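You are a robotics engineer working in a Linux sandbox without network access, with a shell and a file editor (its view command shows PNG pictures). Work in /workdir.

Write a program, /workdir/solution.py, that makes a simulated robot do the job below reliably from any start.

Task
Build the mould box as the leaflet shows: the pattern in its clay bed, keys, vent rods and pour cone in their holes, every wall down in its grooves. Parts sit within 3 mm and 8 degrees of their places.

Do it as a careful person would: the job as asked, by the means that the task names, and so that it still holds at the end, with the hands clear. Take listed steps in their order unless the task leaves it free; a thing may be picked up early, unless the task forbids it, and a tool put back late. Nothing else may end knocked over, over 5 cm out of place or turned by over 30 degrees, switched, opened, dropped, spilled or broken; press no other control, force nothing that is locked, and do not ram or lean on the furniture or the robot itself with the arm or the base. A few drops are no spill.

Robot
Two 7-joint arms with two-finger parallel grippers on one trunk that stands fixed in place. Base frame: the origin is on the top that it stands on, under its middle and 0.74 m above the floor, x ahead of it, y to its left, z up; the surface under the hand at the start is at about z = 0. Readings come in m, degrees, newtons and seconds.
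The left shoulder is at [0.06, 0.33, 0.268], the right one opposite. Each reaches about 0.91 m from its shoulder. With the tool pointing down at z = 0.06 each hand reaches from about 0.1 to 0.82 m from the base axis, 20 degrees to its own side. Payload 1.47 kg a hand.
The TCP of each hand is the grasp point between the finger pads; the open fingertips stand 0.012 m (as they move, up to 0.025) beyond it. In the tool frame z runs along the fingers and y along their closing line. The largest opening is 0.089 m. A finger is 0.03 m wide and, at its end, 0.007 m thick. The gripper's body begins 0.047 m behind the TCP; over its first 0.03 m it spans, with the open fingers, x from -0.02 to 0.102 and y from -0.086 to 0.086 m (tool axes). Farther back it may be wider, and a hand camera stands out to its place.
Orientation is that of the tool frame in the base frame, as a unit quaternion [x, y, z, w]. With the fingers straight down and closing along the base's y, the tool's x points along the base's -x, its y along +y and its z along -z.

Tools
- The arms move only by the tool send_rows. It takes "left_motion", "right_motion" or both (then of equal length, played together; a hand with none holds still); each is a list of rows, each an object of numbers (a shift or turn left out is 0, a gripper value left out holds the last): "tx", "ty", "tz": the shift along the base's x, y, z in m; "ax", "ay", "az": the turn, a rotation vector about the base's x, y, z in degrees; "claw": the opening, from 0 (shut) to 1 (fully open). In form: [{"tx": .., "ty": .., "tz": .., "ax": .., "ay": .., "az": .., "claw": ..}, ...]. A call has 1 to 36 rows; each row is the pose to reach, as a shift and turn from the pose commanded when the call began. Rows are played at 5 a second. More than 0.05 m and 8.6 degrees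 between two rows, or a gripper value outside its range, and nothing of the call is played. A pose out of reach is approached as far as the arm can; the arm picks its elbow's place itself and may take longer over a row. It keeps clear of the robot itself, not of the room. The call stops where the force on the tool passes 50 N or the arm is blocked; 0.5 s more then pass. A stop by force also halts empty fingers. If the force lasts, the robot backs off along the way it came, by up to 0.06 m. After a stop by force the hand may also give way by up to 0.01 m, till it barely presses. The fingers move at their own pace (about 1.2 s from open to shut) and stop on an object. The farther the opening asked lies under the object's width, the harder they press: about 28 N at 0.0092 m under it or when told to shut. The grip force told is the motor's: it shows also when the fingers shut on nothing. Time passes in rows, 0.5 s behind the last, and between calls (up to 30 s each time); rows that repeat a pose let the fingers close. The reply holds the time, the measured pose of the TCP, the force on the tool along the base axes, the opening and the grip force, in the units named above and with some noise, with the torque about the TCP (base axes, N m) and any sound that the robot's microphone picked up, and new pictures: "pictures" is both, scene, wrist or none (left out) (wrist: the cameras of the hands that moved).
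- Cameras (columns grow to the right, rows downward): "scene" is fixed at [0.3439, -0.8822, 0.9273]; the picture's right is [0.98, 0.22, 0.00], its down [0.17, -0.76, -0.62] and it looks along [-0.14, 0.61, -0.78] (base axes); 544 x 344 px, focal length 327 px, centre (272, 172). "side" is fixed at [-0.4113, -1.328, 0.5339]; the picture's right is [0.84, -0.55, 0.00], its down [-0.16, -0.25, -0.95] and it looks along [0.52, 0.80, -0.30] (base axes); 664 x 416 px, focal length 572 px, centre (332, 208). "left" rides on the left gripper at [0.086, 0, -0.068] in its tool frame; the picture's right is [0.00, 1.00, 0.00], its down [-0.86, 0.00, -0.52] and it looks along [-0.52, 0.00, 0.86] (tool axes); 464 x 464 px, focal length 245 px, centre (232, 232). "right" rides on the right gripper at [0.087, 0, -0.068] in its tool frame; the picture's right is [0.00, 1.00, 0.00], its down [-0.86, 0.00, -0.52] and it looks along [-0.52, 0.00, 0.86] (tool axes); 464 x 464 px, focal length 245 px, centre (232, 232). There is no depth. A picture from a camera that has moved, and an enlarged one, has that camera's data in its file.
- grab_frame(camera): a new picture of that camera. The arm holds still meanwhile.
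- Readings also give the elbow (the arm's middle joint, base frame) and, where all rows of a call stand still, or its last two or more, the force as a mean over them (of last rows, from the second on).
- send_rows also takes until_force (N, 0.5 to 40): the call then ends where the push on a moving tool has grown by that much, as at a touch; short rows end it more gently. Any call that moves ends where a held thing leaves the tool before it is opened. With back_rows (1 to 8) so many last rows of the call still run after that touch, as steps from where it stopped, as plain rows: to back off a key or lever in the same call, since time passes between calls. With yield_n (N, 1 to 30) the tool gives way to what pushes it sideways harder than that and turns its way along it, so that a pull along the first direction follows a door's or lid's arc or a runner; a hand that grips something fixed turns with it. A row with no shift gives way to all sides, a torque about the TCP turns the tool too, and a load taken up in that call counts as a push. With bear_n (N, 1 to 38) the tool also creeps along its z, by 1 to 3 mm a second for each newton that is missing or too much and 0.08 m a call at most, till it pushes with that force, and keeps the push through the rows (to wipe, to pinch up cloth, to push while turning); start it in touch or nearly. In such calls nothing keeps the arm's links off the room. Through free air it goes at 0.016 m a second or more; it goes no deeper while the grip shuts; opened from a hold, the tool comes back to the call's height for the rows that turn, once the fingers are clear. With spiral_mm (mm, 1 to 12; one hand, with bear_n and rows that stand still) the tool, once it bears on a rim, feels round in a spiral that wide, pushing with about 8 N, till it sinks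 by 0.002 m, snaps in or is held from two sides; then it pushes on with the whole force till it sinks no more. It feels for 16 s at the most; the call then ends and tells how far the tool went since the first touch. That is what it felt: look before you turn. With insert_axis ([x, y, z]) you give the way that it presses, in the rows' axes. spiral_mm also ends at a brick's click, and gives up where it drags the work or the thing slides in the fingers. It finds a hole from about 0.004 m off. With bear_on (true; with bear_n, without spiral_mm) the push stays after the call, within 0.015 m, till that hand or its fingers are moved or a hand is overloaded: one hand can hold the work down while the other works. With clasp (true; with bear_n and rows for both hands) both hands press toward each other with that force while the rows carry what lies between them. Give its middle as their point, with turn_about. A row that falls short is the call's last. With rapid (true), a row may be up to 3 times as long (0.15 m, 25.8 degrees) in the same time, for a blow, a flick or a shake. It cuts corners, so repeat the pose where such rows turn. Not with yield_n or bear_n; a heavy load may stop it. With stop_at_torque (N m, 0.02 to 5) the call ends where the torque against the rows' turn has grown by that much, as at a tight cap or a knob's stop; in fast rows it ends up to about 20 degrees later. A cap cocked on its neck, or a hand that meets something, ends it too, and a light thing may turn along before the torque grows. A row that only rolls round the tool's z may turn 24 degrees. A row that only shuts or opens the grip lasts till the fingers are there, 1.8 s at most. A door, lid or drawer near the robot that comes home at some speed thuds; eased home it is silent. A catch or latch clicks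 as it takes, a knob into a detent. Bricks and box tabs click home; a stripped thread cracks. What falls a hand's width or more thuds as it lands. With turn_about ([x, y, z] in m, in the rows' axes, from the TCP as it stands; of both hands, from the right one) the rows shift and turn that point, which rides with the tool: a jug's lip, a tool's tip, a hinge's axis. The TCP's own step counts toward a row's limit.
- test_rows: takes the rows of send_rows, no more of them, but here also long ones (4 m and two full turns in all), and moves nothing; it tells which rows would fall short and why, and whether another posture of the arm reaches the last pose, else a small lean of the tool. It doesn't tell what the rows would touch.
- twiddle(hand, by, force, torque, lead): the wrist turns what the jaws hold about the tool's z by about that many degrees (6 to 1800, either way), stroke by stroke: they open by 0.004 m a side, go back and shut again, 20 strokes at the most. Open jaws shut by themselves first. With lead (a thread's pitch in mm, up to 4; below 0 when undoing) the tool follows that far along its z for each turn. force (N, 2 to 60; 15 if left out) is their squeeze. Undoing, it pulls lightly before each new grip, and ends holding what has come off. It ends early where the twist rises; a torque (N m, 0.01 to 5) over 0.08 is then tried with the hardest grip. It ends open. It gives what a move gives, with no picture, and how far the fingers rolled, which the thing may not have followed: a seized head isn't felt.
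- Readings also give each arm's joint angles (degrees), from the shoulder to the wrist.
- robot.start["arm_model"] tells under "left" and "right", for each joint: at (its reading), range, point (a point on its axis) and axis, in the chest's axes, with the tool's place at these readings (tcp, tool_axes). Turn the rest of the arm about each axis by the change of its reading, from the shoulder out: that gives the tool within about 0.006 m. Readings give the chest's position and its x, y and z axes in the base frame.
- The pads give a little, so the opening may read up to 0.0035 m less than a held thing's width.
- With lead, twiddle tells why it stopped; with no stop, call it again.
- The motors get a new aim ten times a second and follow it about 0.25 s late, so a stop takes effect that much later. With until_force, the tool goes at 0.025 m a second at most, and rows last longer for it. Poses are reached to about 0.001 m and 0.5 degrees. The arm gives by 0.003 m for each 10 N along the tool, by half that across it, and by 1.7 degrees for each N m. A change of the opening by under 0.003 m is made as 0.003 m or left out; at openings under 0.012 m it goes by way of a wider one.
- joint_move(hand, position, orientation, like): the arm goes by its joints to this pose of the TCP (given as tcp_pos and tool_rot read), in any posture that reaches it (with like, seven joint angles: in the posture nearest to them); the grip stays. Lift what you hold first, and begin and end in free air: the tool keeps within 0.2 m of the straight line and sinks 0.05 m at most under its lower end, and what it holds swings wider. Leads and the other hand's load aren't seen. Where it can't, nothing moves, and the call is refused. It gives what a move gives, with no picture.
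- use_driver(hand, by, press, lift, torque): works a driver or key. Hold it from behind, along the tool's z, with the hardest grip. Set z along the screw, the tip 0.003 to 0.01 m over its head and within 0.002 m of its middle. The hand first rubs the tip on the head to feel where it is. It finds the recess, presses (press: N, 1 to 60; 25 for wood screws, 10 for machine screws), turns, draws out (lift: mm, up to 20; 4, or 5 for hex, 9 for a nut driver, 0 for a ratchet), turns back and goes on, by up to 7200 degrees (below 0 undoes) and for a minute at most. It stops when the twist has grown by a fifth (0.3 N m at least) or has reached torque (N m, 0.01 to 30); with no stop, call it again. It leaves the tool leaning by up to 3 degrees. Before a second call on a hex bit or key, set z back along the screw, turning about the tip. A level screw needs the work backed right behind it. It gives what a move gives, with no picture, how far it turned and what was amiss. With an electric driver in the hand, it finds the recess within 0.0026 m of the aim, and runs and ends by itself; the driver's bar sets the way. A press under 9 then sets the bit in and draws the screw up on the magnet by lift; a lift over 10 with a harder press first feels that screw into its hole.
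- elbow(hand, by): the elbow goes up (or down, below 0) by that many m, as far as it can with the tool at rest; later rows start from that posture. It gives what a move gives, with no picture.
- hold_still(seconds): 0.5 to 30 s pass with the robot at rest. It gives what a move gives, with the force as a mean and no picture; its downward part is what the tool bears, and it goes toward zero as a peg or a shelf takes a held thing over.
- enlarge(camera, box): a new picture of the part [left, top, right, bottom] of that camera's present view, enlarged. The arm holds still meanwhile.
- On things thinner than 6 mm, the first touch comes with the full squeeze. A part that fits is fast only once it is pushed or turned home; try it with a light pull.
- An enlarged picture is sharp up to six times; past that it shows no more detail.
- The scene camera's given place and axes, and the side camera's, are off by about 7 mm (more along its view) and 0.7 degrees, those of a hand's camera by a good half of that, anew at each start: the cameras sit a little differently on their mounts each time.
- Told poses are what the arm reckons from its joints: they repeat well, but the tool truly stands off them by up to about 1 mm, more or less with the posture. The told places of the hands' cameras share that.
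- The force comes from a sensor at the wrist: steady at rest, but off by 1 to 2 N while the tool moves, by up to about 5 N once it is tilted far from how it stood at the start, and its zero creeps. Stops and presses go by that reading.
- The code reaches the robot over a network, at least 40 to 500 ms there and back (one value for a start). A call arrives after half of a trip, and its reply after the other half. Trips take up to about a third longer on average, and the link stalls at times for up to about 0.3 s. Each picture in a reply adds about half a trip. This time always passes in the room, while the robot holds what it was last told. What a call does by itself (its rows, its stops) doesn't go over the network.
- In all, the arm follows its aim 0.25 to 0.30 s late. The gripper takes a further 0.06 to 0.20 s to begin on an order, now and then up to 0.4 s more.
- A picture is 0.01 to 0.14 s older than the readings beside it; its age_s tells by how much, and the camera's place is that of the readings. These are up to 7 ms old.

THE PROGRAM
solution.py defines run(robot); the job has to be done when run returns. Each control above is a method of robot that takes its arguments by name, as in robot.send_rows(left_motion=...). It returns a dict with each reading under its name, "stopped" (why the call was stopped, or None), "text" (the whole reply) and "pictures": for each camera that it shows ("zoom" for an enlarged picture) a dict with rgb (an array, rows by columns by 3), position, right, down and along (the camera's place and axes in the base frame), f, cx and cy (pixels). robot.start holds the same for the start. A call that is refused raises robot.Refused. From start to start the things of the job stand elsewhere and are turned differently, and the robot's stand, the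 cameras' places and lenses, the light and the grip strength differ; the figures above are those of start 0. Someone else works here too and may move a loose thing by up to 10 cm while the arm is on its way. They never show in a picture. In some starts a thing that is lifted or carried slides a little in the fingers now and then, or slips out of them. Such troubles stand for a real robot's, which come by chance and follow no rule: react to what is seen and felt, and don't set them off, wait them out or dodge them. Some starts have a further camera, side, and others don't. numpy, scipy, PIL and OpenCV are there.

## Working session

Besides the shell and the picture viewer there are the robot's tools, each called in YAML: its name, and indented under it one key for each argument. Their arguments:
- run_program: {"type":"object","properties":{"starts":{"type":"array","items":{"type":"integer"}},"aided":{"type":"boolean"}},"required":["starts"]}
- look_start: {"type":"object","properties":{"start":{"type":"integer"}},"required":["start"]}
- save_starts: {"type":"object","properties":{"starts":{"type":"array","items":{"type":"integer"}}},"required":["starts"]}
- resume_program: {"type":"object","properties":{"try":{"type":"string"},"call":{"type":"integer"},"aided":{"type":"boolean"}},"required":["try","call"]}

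Start 0 reads:
t: 0.0
left_tcp_pos: [0.4627, -0.0097, 0.2779]
left_tool_rot: [0.0, 1.0, 0.0, 0.0]
left_ft_force: [0.0, 0.0, 0.0]
left_moment: [0.0, 0.0, 0.0]
left_gripper_width: 0.0888
left_gripper_force: 0.2
left_joint angles: [24.7, 9.9, 17.0, 97.0, -3.0, 73.5, -137.7]
left_elbow: [0.145, 0.274, 0.5482]
right_tcp_pos: [0.0894, -0.7296, 0.3067]
right_tool_rot: [0.0, 1.0, 0.0, 0.0]
right_ft_force: [0.0, 0.0, 0.0]
right_moment: [0.0, 0.0, 0.0]
right_gripper_width: 0.0888
right_gripper_force: 0.1
right_joint angles: [-84.0, -15.3, -1.6, 119.8, -0.4, 75.4, 94.6]
right_elbow: [0.0561, -0.3041, 0.565]
chest position: [0.0, -0.0001, 0.2681]
chest axes: [[1.0, 0.0, 0.0], [0.0, 1.0, 0.0], [0.0, 0.0, 1.0]]
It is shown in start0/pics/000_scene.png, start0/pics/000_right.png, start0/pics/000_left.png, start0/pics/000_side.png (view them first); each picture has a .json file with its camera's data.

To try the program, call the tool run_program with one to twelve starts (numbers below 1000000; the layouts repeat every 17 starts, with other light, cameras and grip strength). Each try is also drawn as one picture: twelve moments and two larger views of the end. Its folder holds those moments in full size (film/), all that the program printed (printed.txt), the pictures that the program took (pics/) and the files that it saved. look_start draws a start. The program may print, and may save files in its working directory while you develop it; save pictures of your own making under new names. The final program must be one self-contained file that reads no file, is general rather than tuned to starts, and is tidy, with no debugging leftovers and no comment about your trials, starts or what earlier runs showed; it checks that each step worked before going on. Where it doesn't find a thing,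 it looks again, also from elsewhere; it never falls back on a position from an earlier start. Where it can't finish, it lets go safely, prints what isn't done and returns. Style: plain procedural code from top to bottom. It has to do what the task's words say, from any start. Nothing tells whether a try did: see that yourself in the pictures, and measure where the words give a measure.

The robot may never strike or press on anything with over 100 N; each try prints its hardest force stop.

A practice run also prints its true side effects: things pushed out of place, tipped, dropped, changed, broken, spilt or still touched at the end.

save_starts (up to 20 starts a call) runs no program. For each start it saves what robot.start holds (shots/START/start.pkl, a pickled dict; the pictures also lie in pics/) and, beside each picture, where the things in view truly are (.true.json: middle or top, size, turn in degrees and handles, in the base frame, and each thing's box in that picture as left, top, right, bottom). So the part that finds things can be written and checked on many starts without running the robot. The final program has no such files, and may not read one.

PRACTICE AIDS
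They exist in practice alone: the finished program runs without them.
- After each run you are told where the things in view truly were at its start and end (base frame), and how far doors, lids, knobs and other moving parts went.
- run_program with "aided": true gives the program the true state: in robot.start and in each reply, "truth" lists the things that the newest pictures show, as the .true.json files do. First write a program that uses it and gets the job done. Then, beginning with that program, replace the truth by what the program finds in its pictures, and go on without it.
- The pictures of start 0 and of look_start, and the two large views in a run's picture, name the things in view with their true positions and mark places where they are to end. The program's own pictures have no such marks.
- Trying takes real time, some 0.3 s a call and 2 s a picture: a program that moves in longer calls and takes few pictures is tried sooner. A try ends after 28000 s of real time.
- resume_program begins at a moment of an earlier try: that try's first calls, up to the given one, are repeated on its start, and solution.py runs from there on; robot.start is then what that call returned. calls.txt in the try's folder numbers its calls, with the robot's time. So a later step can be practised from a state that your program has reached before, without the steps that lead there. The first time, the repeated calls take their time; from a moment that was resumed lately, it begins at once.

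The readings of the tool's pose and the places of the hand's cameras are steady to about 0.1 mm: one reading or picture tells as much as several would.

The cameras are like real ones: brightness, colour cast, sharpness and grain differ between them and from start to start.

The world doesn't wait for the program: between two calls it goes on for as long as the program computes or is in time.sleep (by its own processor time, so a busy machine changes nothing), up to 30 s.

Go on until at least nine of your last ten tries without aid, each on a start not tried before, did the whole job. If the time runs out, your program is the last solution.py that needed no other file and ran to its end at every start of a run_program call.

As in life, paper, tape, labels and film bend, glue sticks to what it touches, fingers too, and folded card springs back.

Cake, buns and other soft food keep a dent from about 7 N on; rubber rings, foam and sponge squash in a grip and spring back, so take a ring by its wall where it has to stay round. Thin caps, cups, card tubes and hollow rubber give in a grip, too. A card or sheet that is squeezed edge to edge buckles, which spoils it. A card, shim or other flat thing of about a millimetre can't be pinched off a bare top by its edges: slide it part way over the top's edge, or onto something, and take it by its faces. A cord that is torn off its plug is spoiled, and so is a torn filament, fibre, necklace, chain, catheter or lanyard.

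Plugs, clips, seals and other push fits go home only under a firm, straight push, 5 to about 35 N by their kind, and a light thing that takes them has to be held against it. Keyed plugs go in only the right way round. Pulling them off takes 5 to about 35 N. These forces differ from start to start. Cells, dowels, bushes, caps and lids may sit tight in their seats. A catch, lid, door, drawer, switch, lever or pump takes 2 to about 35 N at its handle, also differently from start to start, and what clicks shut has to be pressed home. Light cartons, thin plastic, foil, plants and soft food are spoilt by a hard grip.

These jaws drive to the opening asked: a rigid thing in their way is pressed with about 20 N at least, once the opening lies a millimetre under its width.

```bash
cd /workdir; ls -laR . | head -60; for f in start0/pics/*.json; do echo $f; cat $f; echo; done; nproc; python3 --version
```

```text
.:
total 16
drwxr-xr-x  4 agent agent 4096 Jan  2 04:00 .
drwxr-xr-x 22 root  root  4096 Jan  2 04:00 ..
drwxr-xr-x  2 agent agent 4096 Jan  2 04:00 pics
drwxr-xr-x  3 agent agent 4096 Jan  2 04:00 start0

./pics:
total 8
drwxr-xr-x 2 agent agent 4096 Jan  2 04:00 .
drwxr-xr-x 4 agent agent 4096 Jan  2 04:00 ..

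./start0:
total 12
drwxr-xr-x 3 agent agent 4096 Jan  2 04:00 .
drwxr-xr-x 4 agent agent 4096 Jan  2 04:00 ..
drwxr-xr-x 2 agent agent 4096 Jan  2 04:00 pics

./start0/pics:
total 1328
drwxr-xr-x 2 agent agent   4096 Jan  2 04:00 .
drwxr-xr-x 3 agent agent   4096 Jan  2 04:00 ..
-rw-r--r-- 1 agent agent    190 Jan  1  1970 000_left.json
-rw-r--r-- 1 agent agent 280531 Jan  1  1970 000_left.png
-rw-r--r-- 1 agent agent    194 Jan  1  1970 000_right.json
-rw-r--r-- 1 agent agent 307791 Jan  1  1970 000_right.png
-rw-r--r-- 1 agent agent    196 Jan  1  1970 000_scene.json
-rw-r--r-- 1 agent agent 301467 Jan  1  1970 000_scene.png
-rw-r--r-- 1 agent agent    198 Jan  1  1970 000_side.json
-rw-r--r-- 1 agent agent 434896 Jan  1  1970 000_side.png
start0/pics/000_left.json
{"position": [0.3749, -0.01, 0.3459], "right": [-0.0005, 1.0, 0.0008], "down": [0.8559, 0.0, 0.5171], "along": [0.5171, 0.001, -0.8559], "f": 245.1, "cx": 232.0, "cy": 232.0, "age_s": 0.101}
start0/pics/000_right.json
{"position": [0.0034, -0.7297, 0.3737], "right": [0.0003, 1.0, 0.0007], "down": [0.8557, -0.0006, 0.5175], "along": [0.5175, 0.0005, -0.8557], "f": 245.1, "cx": 232.0, "cy": 232.0, "age_s": 0.1}
start0/pics/000_scene.json
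{"position": [0.3439, -0.8822, 0.9273], "right": [0.9751, 0.2218, 0.0], "down": [0.1733, -0.762, -0.624], "along": [-0.1384, 0.6085, -0.7814], "f": 327.3, "cx": 272.0, "cy": 172.0, "age_s": 0.085}
start0/pics/000_side.json
{"position": [-0.4113, -1.328, 0.5339], "right": [0.8376, -0.5463, 0.0], "down": [-0.1644, -0.2521, -0.9536], "along": [0.5209, 0.7988, -0.301], "f": 571.5, "cx": 332.0, "cy": 208.0, "age_s": 0.103}
2
Python 3.13.15
```

View /workdir/start0/pics/000_scene.png

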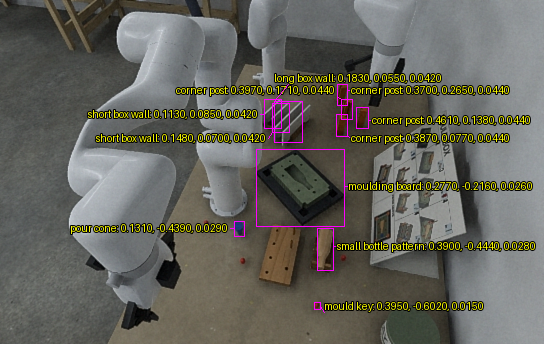

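View /workdir/start0/pics/000_left.png

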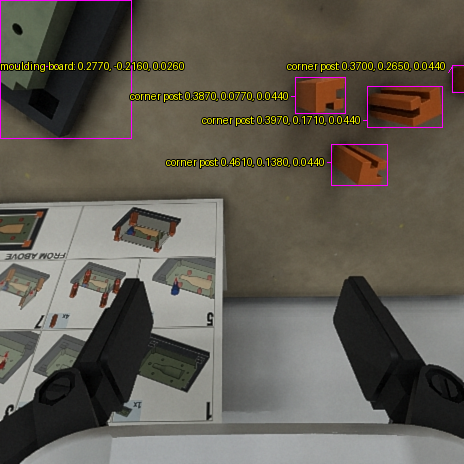

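View /workdir/start0/pics/000_right.png

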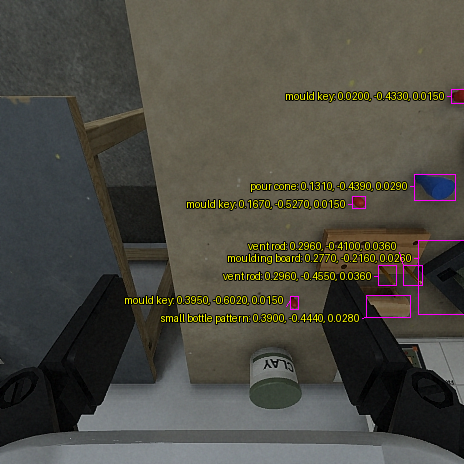

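View /workdir/start0/pics/000_side.png

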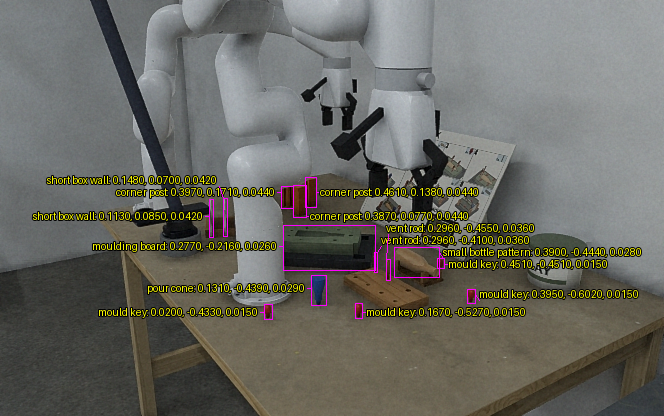

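save_starts:
  starts: [0,1,2,3,4,5,6,7,8,9,10,11,12,13,14,15,16]

```text
shots/0: start.pkl, pics/000_scene.true.json, pics/000_right.true.json, pics/000_left.true.json, pics/000_side.true.json
shots/1: start.pkl, pics/000_scene.true.json, pics/000_right.true.json, pics/000_left.true.json, pics/000_side.true.json
shots/2: start.pkl, pics/000_scene.true.json, pics/000_right.true.json, pics/000_left.true.json, pics/000_side.true.json
shots/3: start.pkl, pics/000_scene.true.json, pics/000_right.true.json, pics/000_left.true.json, pics/000_side.true.json
shots/4: start.pkl, pics/000_scene.true.json, pics/000_right.true.json, pics/000_left.true.json, pics/000_side.true.json
shots/5: start.pkl, pics/000_scene.true.json, pics/000_right.true.json, pics/000_left.true.json, pics/000_side.true.json
shots/6: start.pkl, pics/000_scene.true.json, pics/000_right.true.json, pics/000_left.true.json, pics/000_side.true.json
shots/7: start.pkl, pics/000_scene.true.json, pics/000_right.true.json, pics/000_left.true.json, pics/000_side.true.json
shots/8: start.pkl, pics/000_scene.true.json, pics/000_right.true.json, pics/000_left.true.json, pics/000_side.true.json
shots/9: start.pkl, pics/000_scene.true.json, pics/000_right.true.json, pics/000_left.true.json, pics/000_side.true.json
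shots/10: start.pkl, pics/000_scene.true.json, pics/000_right.true.json, pics/000_left.true.json, pics/000_side.true.json
shots/11: start.pkl, pics/000_scene.true.json, pics/000_right.true.json, pics/000_left.true.json, pics/000_side.true.json
shots/12: start.pkl, pics/000_scene.true.json, pics/000_right.true.json, pics/000_left.true.json, pics/000_side.true.json
shots/13: start.pkl, pics/000_scene.true.json, pics/000_right.true.json, pics/000_left.true.json, pics/000_side.true.json
shots/14: start.pkl, pics/000_scene.true.json, pics/000_right.true.json, pics/000_left.true.json, pics/000_side.true.json
shots/15: start.pkl, pics/000_scene.true.json, pics/000_right.true.json, pics/000_left.true.json, pics/000_side.true.json
shots/16: start.pkl, pics/000_scene.true.json, pics/000_right.true.json, pics/000_left.true.json, pics/000_side.true.json
```

```bash
cd /workdir; ls -R shots/0; for f in shots/0/pics/*.true.json; do echo $f; cat $f; echo; done; python3 -c "
import pickle
d=pickle.load(open('shots/0/start.pkl','rb'))
for k,v in d.items():
    if k=='pictures':
        for c,p in v.items(): print(c,{a:(b.shape if a=='rgb' else b) for a,b in p.items()})
    else: print(k,v)
"
```

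```text
shots/0:
pics
start.pkl

shots/0/pics:
000_left.json
000_left.png
000_left.true.json
000_right.json
000_right.png
000_right.true.json
000_scene.json
000_scene.png
000_scene.true.json
000_side.json
000_side.png
000_side.true.json
shots/0/pics/000_left.true.json
{"time_s": 0.0, "things": [{"name": "moulding board", "centre": [0.277, -0.216, 0.026], "size": [0.256, 0.18, 0.052], "yaw": -41.0, "tilt": 0, "foot_top_z": [0.0, 0.052], "box": [0, 0, 131, 138]}, {"name": "small bottle pattern", "centre": [0.39, -0.444, 0.028], "size": [0.042, 0.042, 0.118], "yaw": -174.0, "tilt": 90, "foot_top_z": [0.007, 0.049]}, {"name": "mould key", "centre": [0.451, -0.451, 0.015], "size": [0.015, 0.015, 0.029], "yaw": -174.0, "tilt": 0, "foot_top_z": [0.0, 0.029]}, {"name": "mould key", "centre": [0.395, -0.602, 0.015], "size": [0.015, 0.015, 0.029], "yaw": -19.0, "tilt": 0, "foot_top_z": [0.0, 0.029]}, {"name": "mould key", "centre": [0.02, -0.433, 0.015], "size": [0.015, 0.015, 0.029], "yaw": -48.0, "tilt": 0, "foot_top_z": [0.0, 0.029]}, {"name": "mould key", "centre": [0.167, -0.527, 0.015], "size": [0.015, 0.015, 0.029], "yaw": 87.0, "tilt": 0, "foot_top_z": [0.0, 0.029]}, {"name": "vent rod", "centre": [0.296, -0.41, 0.036], "size": [0.006, 0.006, 0.06], "yaw": -90.0, "tilt": 0, "foot_top_z": [0.006, 0.066]}, {"name": "vent rod", "centre": [0.296, -0.455, 0.036], "size": [0.006, 0.006, 0.06], "yaw": -90.0, "tilt": 0, "foot_top_z": [0.006, 0.066]}, {"name": "pour cone", "centre": [0.131, -0.439, 0.029], "size": [0.029, 0.029, 0.058], "yaw": 47.0, "tilt": 0, "foot_top_z": [0.0, 0.058]}, {"name": "corner post", "centre": [0.37, 0.265, 0.044], "size": [0.026, 0.026, 0.088], "yaw": 113.0, "tilt": 0, "foot_top_z": [0.0, 0.088], "box": [452, 65, 464, 92]}, {"name": "corner post", "centre":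 [0.397, 0.171, 0.044], "size": [0.026, 0.026, 0.088], "yaw": -152.0, "tilt": 0, "foot_top_z": [0.0, 0.088], "box": [367, 86, 442, 127]}, {"name": "corner post", "centre": [0.461, 0.138, 0.044], "size": [0.026, 0.026, 0.088], "yaw": 91.0, "tilt": 0, "foot_top_z": [0.0, 0.088], "box": [331, 144, 387, 185]}, {"name": "corner post", "centre": [0.387, 0.077, 0.044], "size": [0.026, 0.026, 0.088], "yaw": 9.0, "tilt": 0, "foot_top_z": [0.0, 0.088], "box": [295, 77, 345, 113]}, {"name": "short box wall", "centre": [0.113, 0.085, 0.042], "size": [0.111, 0.006, 0.072], "yaw": -113.0, "tilt": 0, "foot_top_z": [0.006, 0.078]}, {"name": "short box wall", "centre": [0.148, 0.07, 0.042], "size": [0.111, 0.006, 0.072], "yaw": -113.0, "tilt": 0, "foot_top_z": [0.006, 0.078]}, {"name": "long box wall", "centre": [0.183, 0.055, 0.042], "size": [0.187, 0.006, 0.072], "yaw": -113.0, "tilt": 0, "foot_top_z": [0.006, 0.078]}]}
shots/0/pics/000_right.true.json
{"time_s": 0.0, "things": [{"name": "moulding board", "centre": [0.277, -0.216, 0.026], "size": [0.256, 0.18, 0.052], "yaw": -41.0, "tilt": 0, "foot_top_z": [0.0, 0.052], "box": [418, 240, 464, 314]}, {"name": "small bottle pattern", "centre": [0.39, -0.444, 0.028], "size": [0.042, 0.042, 0.118], "yaw": -174.0, "tilt": 90, "foot_top_z": [0.007, 0.049], "box": [366, 295, 410, 317]}, {"name": "mould key", "centre": [0.451, -0.451, 0.015], "size": [0.015, 0.015, 0.029], "yaw": -174.0, "tilt": 0, "foot_top_z": [0.0, 0.029]}, {"name": "mould key", "centre": [0.395, -0.602, 0.015], "size": [0.015, 0.015, 0.029], "yaw": -19.0, "tilt": 0, "foot_top_z": [0.0, 0.029], "box": [290, 296, 298, 309]}, {"name": "mould key", "centre": [0.02, -0.433, 0.015], "size": [0.015, 0.015, 0.029], "yaw": -48.0, "tilt": 0, "foot_top_z": [0.0, 0.029], "box": [451,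 89, 464, 103]}, {"name": "mould key", "centre": [0.167, -0.527, 0.015], "size": [0.015, 0.015, 0.029], "yaw": 87.0, "tilt": 0, "foot_top_z": [0.0, 0.029], "box": [352, 196, 365, 208]}, {"name": "vent rod", "centre": [0.296, -0.41, 0.036], "size": [0.006, 0.006, 0.06], "yaw": -90.0, "tilt": 0, "foot_top_z": [0.006, 0.066], "box": [403, 265, 422, 285]}, {"name": "vent rod", "centre": [0.296, -0.455, 0.036], "size": [0.006, 0.006, 0.06], "yaw": -90.0, "tilt": 0, "foot_top_z": [0.006, 0.066], "box": [378, 265, 396, 285]}, {"name": "pour cone", "centre": [0.131, -0.439, 0.029], "size": [0.029, 0.029, 0.058], "yaw": 47.0, "tilt": 0, "foot_top_z": [0.0, 0.058], "box": [414, 174, 455, 200]}, {"name": "corner post", "centre": [0.37, 0.265, 0.044], "size": [0.026, 0.026, 0.088], "yaw": 113.0, "tilt": 0, "foot_top_z": [0.0, 0.088]}, {"name": "corner post", "centre": [0.397, 0.171, 0.044], "size": [0.026, 0.026, 0.088], "yaw": -152.0, "tilt": 0, "foot_top_z": [0.0, 0.088]}, {"name": "corner post", "centre": [0.461, 0.138, 0.044], "size": [0.026, 0.026, 0.088], "yaw": 91.0, "tilt": 0, "foot_top_z": [0.0, 0.088]}, {"name": "corner post", "centre": [0.387, 0.077, 0.044], "size": [0.026, 0.026, 0.088], "yaw": 9.0, "tilt": 0, "foot_top_z": [0.0, 0.088]}, {"name": "short box wall", "centre": [0.113, 0.085, 0.042], "size": [0.111, 0.006, 0.072], "yaw": -113.0, "tilt": 0, "foot_top_z": [0.006, 0.078]}, {"name": "short box wall", "centre": [0.148, 0.07, 0.042], "size": [0.111, 0.006, 0.072], "yaw": -113.0, "tilt": 0, "foot_top_z": [0.006, 0.078]}, {"name": "long box wall", "centre": [0.183, 0.055, 0.042], "size": [0.187, 0.006, 0.072], "yaw": -113.0, "tilt": 0, "foot_top_z": [0.006, 0.078]}]}
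shots/0/pics/000_scene.true.json
{"time_s": 0.0, "things": [{"name": "moulding board", "centre": [0.277, -0.216, 0.026], "size": [0.256, 0.18, 0.052], "yaw": -41.0, "tilt": 0, "foot_top_z": [0.0, 0.052], "box": [256, 149, 344, 226]}, {"name": "small bottle pattern", "centre": [0.39, -0.444, 0.028], "size": [0.042, 0.042, 0.118], "yaw": -174.0, "tilt": 90, "foot_top_z": [0.007, 0.049], "box": [317, 228, 333, 270]}, {"name": "mould key", "centre": [0.451, -0.451, 0.015], "size": [0.015, 0.015, 0.029], "yaw": -174.0, "tilt": 0, "foot_top_z": [0.0, 0.029]}, {"name": "mould key", "centre": [0.395, -0.602, 0.015], "size": [0.015, 0.015, 0.029], "yaw": -19.0, "tilt": 0, "foot_top_z": [0.0, 0.029], "box": [314, 302, 320, 309]}, {"name": "mould key", "centre": [0.02, -0.433, 0.015], "size": [0.015, 0.015, 0.029], "yaw": -48.0, "tilt": 0, "foot_top_z": [0.0, 0.029]}, {"name": "mould key", "centre": [0.167, -0.527, 0.015], "size": [0.015, 0.015, 0.029], "yaw": 87.0, "tilt": 0, "foot_top_z": [0.0, 0.029]}, {"name": "vent rod", "centre": [0.296, -0.41, 0.036], "size": [0.006, 0.006, 0.06], "yaw": -90.0, "tilt": 0, "foot_top_z": [0.006, 0.066]}, {"name": "vent rod", "centre": [0.296, -0.455, 0.036], "size": [0.006, 0.006, 0.06], "yaw": -90.0, "tilt": 0, "foot_top_z": [0.006, 0.066]}, {"name": "pour cone", "centre": [0.131, -0.439, 0.029], "size": [0.029, 0.029, 0.058], "yaw": 47.0, "tilt": 0, "foot_top_z": [0.0, 0.058], "box": [234, 221, 244, 236]}, {"name": "corner post", "centre": [0.37, 0.265, 0.044], "size": [0.026, 0.026, 0.088], "yaw": 113.0, "tilt": 0, "foot_top_z": [0.0, 0.088], "box": [337, 84, 347, 105]}, {"name": "corner post", "centre": [0.397, 0.171, 0.044], "size": [0.026, 0.026, 0.088], "yaw": -152.0, "tilt": 0, "foot_top_z": [0.0, 0.088], "box": [341, 99, 352, 119]}, {"name":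 "corner post", "centre": [0.461, 0.138, 0.044], "size": [0.026, 0.026, 0.088], "yaw": 91.0, "tilt": 0, "foot_top_z": [0.0, 0.088], "box": [356, 107, 368, 128]}, {"name": "corner post", "centre": [0.387, 0.077, 0.044], "size": [0.026, 0.026, 0.088], "yaw": 9.0, "tilt": 0, "foot_top_z": [0.0, 0.088], "box": [336, 114, 347, 136]}, {"name": "short box wall", "centre": [0.113, 0.085, 0.042], "size": [0.111, 0.006, 0.072], "yaw": -113.0, "tilt": 0, "foot_top_z": [0.006, 0.078], "box": [264, 99, 281, 128]}, {"name": "short box wall", "centre": [0.148, 0.07, 0.042], "size": [0.111, 0.006, 0.072], "yaw": -113.0, "tilt": 0, "foot_top_z": [0.006, 0.078], "box": [272, 103, 289, 132]}, {"name": "long box wall", "centre": [0.183, 0.055, 0.042], "size": [0.187, 0.006, 0.072], "yaw": -113.0, "tilt": 0, "foot_top_z": [0.006, 0.078], "box": [274, 101, 302, 142]}]}
shots/0/pics/000_side.true.json
{"time_s": 0.0, "things": [{"name": "moulding board", "centre": [0.277, -0.216, 0.026], "size": [0.256, 0.18, 0.052], "yaw": -41.0, "tilt": 0, "foot_top_z": [0.0, 0.052], "box": [283, 225, 375, 270]}, {"name": "small bottle pattern", "centre": [0.39, -0.444, 0.028], "size": [0.042, 0.042, 0.118], "yaw": -174.0, "tilt": 90, "foot_top_z": [0.007, 0.049], "box": [394, 247, 439, 277]}, {"name": "mould key", "centre": [0.451, -0.451, 0.015], "size": [0.015, 0.015, 0.029], "yaw": -174.0, "tilt": 0, "foot_top_z": [0.0, 0.029], "box": [437, 258, 444, 268]}, {"name": "mould key", "centre": [0.395, -0.602, 0.015], "size": [0.015, 0.015, 0.029], "yaw": -19.0, "tilt": 0, "foot_top_z": [0.0, 0.029], "box": [467, 289, 475, 303]}, {"name": "mould key", "centre": [0.02, -0.433, 0.015], "size": [0.015, 0.015, 0.029], "yaw": -48.0, "tilt": 0, "foot_top_z": [0.0, 0.029], "box": [264, 304, 272, 319]}, {"name": "mould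 key", "centre": [0.167, -0.527, 0.015], "size": [0.015, 0.015, 0.029], "yaw": 87.0, "tilt": 0, "foot_top_z": [0.0, 0.029], "box": [355, 303, 362, 318]}, {"name": "vent rod", "centre": [0.296, -0.41, 0.036], "size": [0.006, 0.006, 0.06], "yaw": -90.0, "tilt": 0, "foot_top_z": [0.006, 0.066], "box": [374, 252, 377, 272]}, {"name": "vent rod", "centre": [0.296, -0.455, 0.036], "size": [0.006, 0.006, 0.06], "yaw": -90.0, "tilt": 0, "foot_top_z": [0.006, 0.066], "box": [386, 259, 390, 280]}, {"name": "pour cone", "centre": [0.131, -0.439, 0.029], "size": [0.029, 0.029, 0.058], "yaw": 47.0, "tilt": 0, "foot_top_z": [0.0, 0.058], "box": [311, 275, 326, 305]}, {"name": "corner post", "centre": [0.37, 0.265, 0.044], "size": [0.026, 0.026, 0.088], "yaw": 113.0, "tilt": 0, "foot_top_z": [0.0, 0.088]}, {"name": "corner post", "centre": [0.397, 0.171, 0.044], "size": [0.026, 0.026, 0.088], "yaw": -152.0, "tilt": 0, "foot_top_z": [0.0, 0.088], "box": [281, 186, 293, 208]}, {"name": "corner post", "centre": [0.461, 0.138, 0.044], "size": [0.026, 0.026, 0.088], "yaw": 91.0, "tilt": 0, "foot_top_z": [0.0, 0.088], "box": [305, 177, 316, 207]}, {"name": "corner post", "centre": [0.387, 0.077, 0.044], "size": [0.026, 0.026, 0.088], "yaw": 9.0, "tilt": 0, "foot_top_z": [0.0, 0.088], "box": [293, 185, 306, 217]}, {"name": "short box wall", "centre": [0.113, 0.085, 0.042], "size": [0.111, 0.006, 0.072], "yaw": -113.0, "tilt": 0, "foot_top_z": [0.006, 0.078], "box": [209, 199, 213, 237]}, {"name": "short box wall", "centre": [0.148, 0.07, 0.042], "size": [0.111, 0.006, 0.072], "yaw": -113.0, "tilt": 0, "foot_top_z": [0.006, 0.078], "box": [223, 198, 227, 236]}, {"name": "long box wall", "centre": [0.183, 0.055, 0.042], "size": [0.187, 0.006, 0.072], "yaw": -113.0, "tilt": 0, "foot_top_z": [0.006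, 0.078]}]}
stopped None
text t: 0.0
left_tcp_pos: [0.4627, -0.0097, 0.2779]
left_tool_rot: [0.0, 1.0, 0.0, 0.0]
left_ft_force: [0.0, 0.0, 0.0]
left_moment: [0.0, 0.0, 0.0]
left_gripper_width: 0.0888
left_gripper_force: 0.2
left_joint angles: [24.7, 9.9, 17.0, 97.0, -3.0, 73.5, -137.7]
left_elbow: [0.145, 0.274, 0.5482]
right_tcp_pos: [0.0894, -0.7296, 0.3067]
right_tool_rot: [0.0, 1.0, 0.0, 0.0]
right_ft_force: [0.0, 0.0, 0.0]
right_moment: [0.0, 0.0, 0.0]
right_gripper_width: 0.0888
right_gripper_force: 0.1
right_joint angles: [-84.0, -15.3, -1.6, 119.8, -0.4, 75.4, 94.6]
right_elbow: [0.0561, -0.3041, 0.565]
chest position: [0.0, -0.0001, 0.2681]
chest axes: [[1.0, 0.0, 0.0], [0.0, 1.0, 0.0], [0.0, 0.0, 1.0]]
t 0.0
left_tcp_pos [0.4627, -0.0097, 0.2779]
left_tool_rot [0.0, 1.0, 0.0, 0.0]
left_ft_force [0.0, 0.0, 0.0]
left_moment [0.0, 0.0, 0.0]
left_gripper_width 0.0888
left_gripper_force 0.2
left_joint angles [24.7, 9.9, 17.0, 97.0, -3.0, 73.5, -137.7]
left_elbow [0.145, 0.274, 0.5482]
right_tcp_pos [0.0894, -0.7296, 0.3067]
right_tool_rot [0.0, 1.0, 0.0, 0.0]
right_ft_force [0.0, 0.0, 0.0]
right_moment [0.0, 0.0, 0.0]
right_gripper_width 0.0888
right_gripper_force 0.1
right_joint angles [-84.0, -15.3, -1.6, 119.8, -0.4, 75.4, 94.6]
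right_elbow [0.0561, -0.3041, 0.565]
chest position [0.0, -0.0001, 0.2681]
chest axes [[1.0, 0.0, 0.0], [0.0, 1.0, 0.0], [0.0, 0.0, 1.0]]
scene {'position': array([ 0.3439, -0.8822,  0.9273]), 'right': array([0.9751, 0.2218, 0.    ]), 'down': array([ 0.1733, -0.762 , -0.624 ]), 'along': array([-0.1384,  0.6085, -0.7814]), 'f': 327.3, 'cx': 272.0, 'cy': 172.0, 'age_s': 0.085, 'rgb': (344, 544, 3)}
right {'position': array([ 0.0034, -0.7297,  0.3737]), 'right': array([3.e-04, 1.e+00, 7.e-04]), 'down': array([ 8.557e-01, -6.000e-04,  5.175e-01]), 'along': array([ 5.175e-01,  5.000e-04, -8.557e-01]), 'f': 245.1, 'cx': 232.0, 'cy': 232.0, 'age_s': 0.1, 'rgb': (464, 464, 3)}
left {'position': array([ 0.3749, -0.01  ,  0.3459]), 'right': array([-5.e-04,  1.e+00,  8.e-04]), 'down': array([0.8559, 0.    , 0.5171]), 'along': array([ 0.5171,  0.001 , -0.8559]), 'f': 245.1, 'cx': 232.0, 'cy': 232.0, 'age_s': 0.101, 'rgb': (464, 464, 3)}
side {'position': array([-0.4113, -1.328 ,  0.5339]), 'right': array([ 0.8376, -0.5463,  0.    ]), 'down': array([-0.1644, -0.2521, -0.9536]), 'along': array([ 0.5209,  0.7988, -0.301 ]), 'f': 571.5, 'cx': 332.0, 'cy': 208.0, 'age_s': 0.103, 'rgb': (416, 664, 3)}
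arm_model {'left': {'at': [24.69, 9.95, 16.99, 97.03, -3.0, 73.46, -137.7], 'range': [[-175.0, 175.0], [-116.0, 118.0], [-175.0, 175.0], [-3.0, 181.0], [-175.0, 175.0], [-95.0, 178.0], [-175.0, 175.0]], 'point': [[0.06, 0.33, 0.0], [0.06, 0.33, 0.0], [0.106, 0.3089, 0.2886], [0.1445, 0.2743, 0.28], [0.4064, 0.0415, 0.2567], [0.4064, 0.0415, 0.2567], [0.4626, -0.0096, 0.1597]], 'axis': [[0.0, 0.0, -1.0], [0.4177, 0.9086, 0.0], [-0.1569, 0.0721, -0.985], [0.6609, 0.7488, -0.0505], [-0.7092, 0.6451, 0.2845], [0.6728, 0.7398, -0.0003], [0.0, 0.0004, 1.0]], 'slides': [False, False, False, False, False, False, False], 'tcp': [0.4626, -0.0097, 0.0099], 'tool_axes': [[-1.0, -0.0002, 0.0], [-0.0002, 1.0, -0.0004], [0.0, -0.0004, -1.0]]}, 'right': {'at': [-83.99, -15.27, -1.59, 119.81, -0.4, 75.42, 94.59], 'range': [[-175.0, 175.0], [-116.0, 118.0], [-175.0, 175.0], [-3.0, 181.0], [-175.0, 175.0], [-95.0, 178.0], [-175.0, 175.0]], 'point': [[0.06, -0.33, 0.0], [0.06, -0.33, 0.0], [0.0519, -0.2533, 0.2827], [0.0558, -0.3038, 0.2965], [0.0832, -0.6537, 0.2855], [0.0832, -0.6537, 0.2855], [0.0893, -0.7295, 0.1885]], 'axis': [[0.0, 0.0, 1.0], [0.9945, 0.1047, 0.0], [-0.0276, 0.2619, 0.9647], [0.9969, 0.078, 0.0073], [0.0773, -0.9648, -0.2512], [0.9968, 0.0797, 0.0005], [0.0006, -0.0006, -1.0]], 'slides': [False, False, False, False, False, False, False], 'tcp': [0.0894, -0.7296, 0.0387], 'tool_axes': [[-1.0, 0.0004, -0.0006], [0.0004, 1.0, -0.0006], [0.0006, -0.0006, -1.0]]}}
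```

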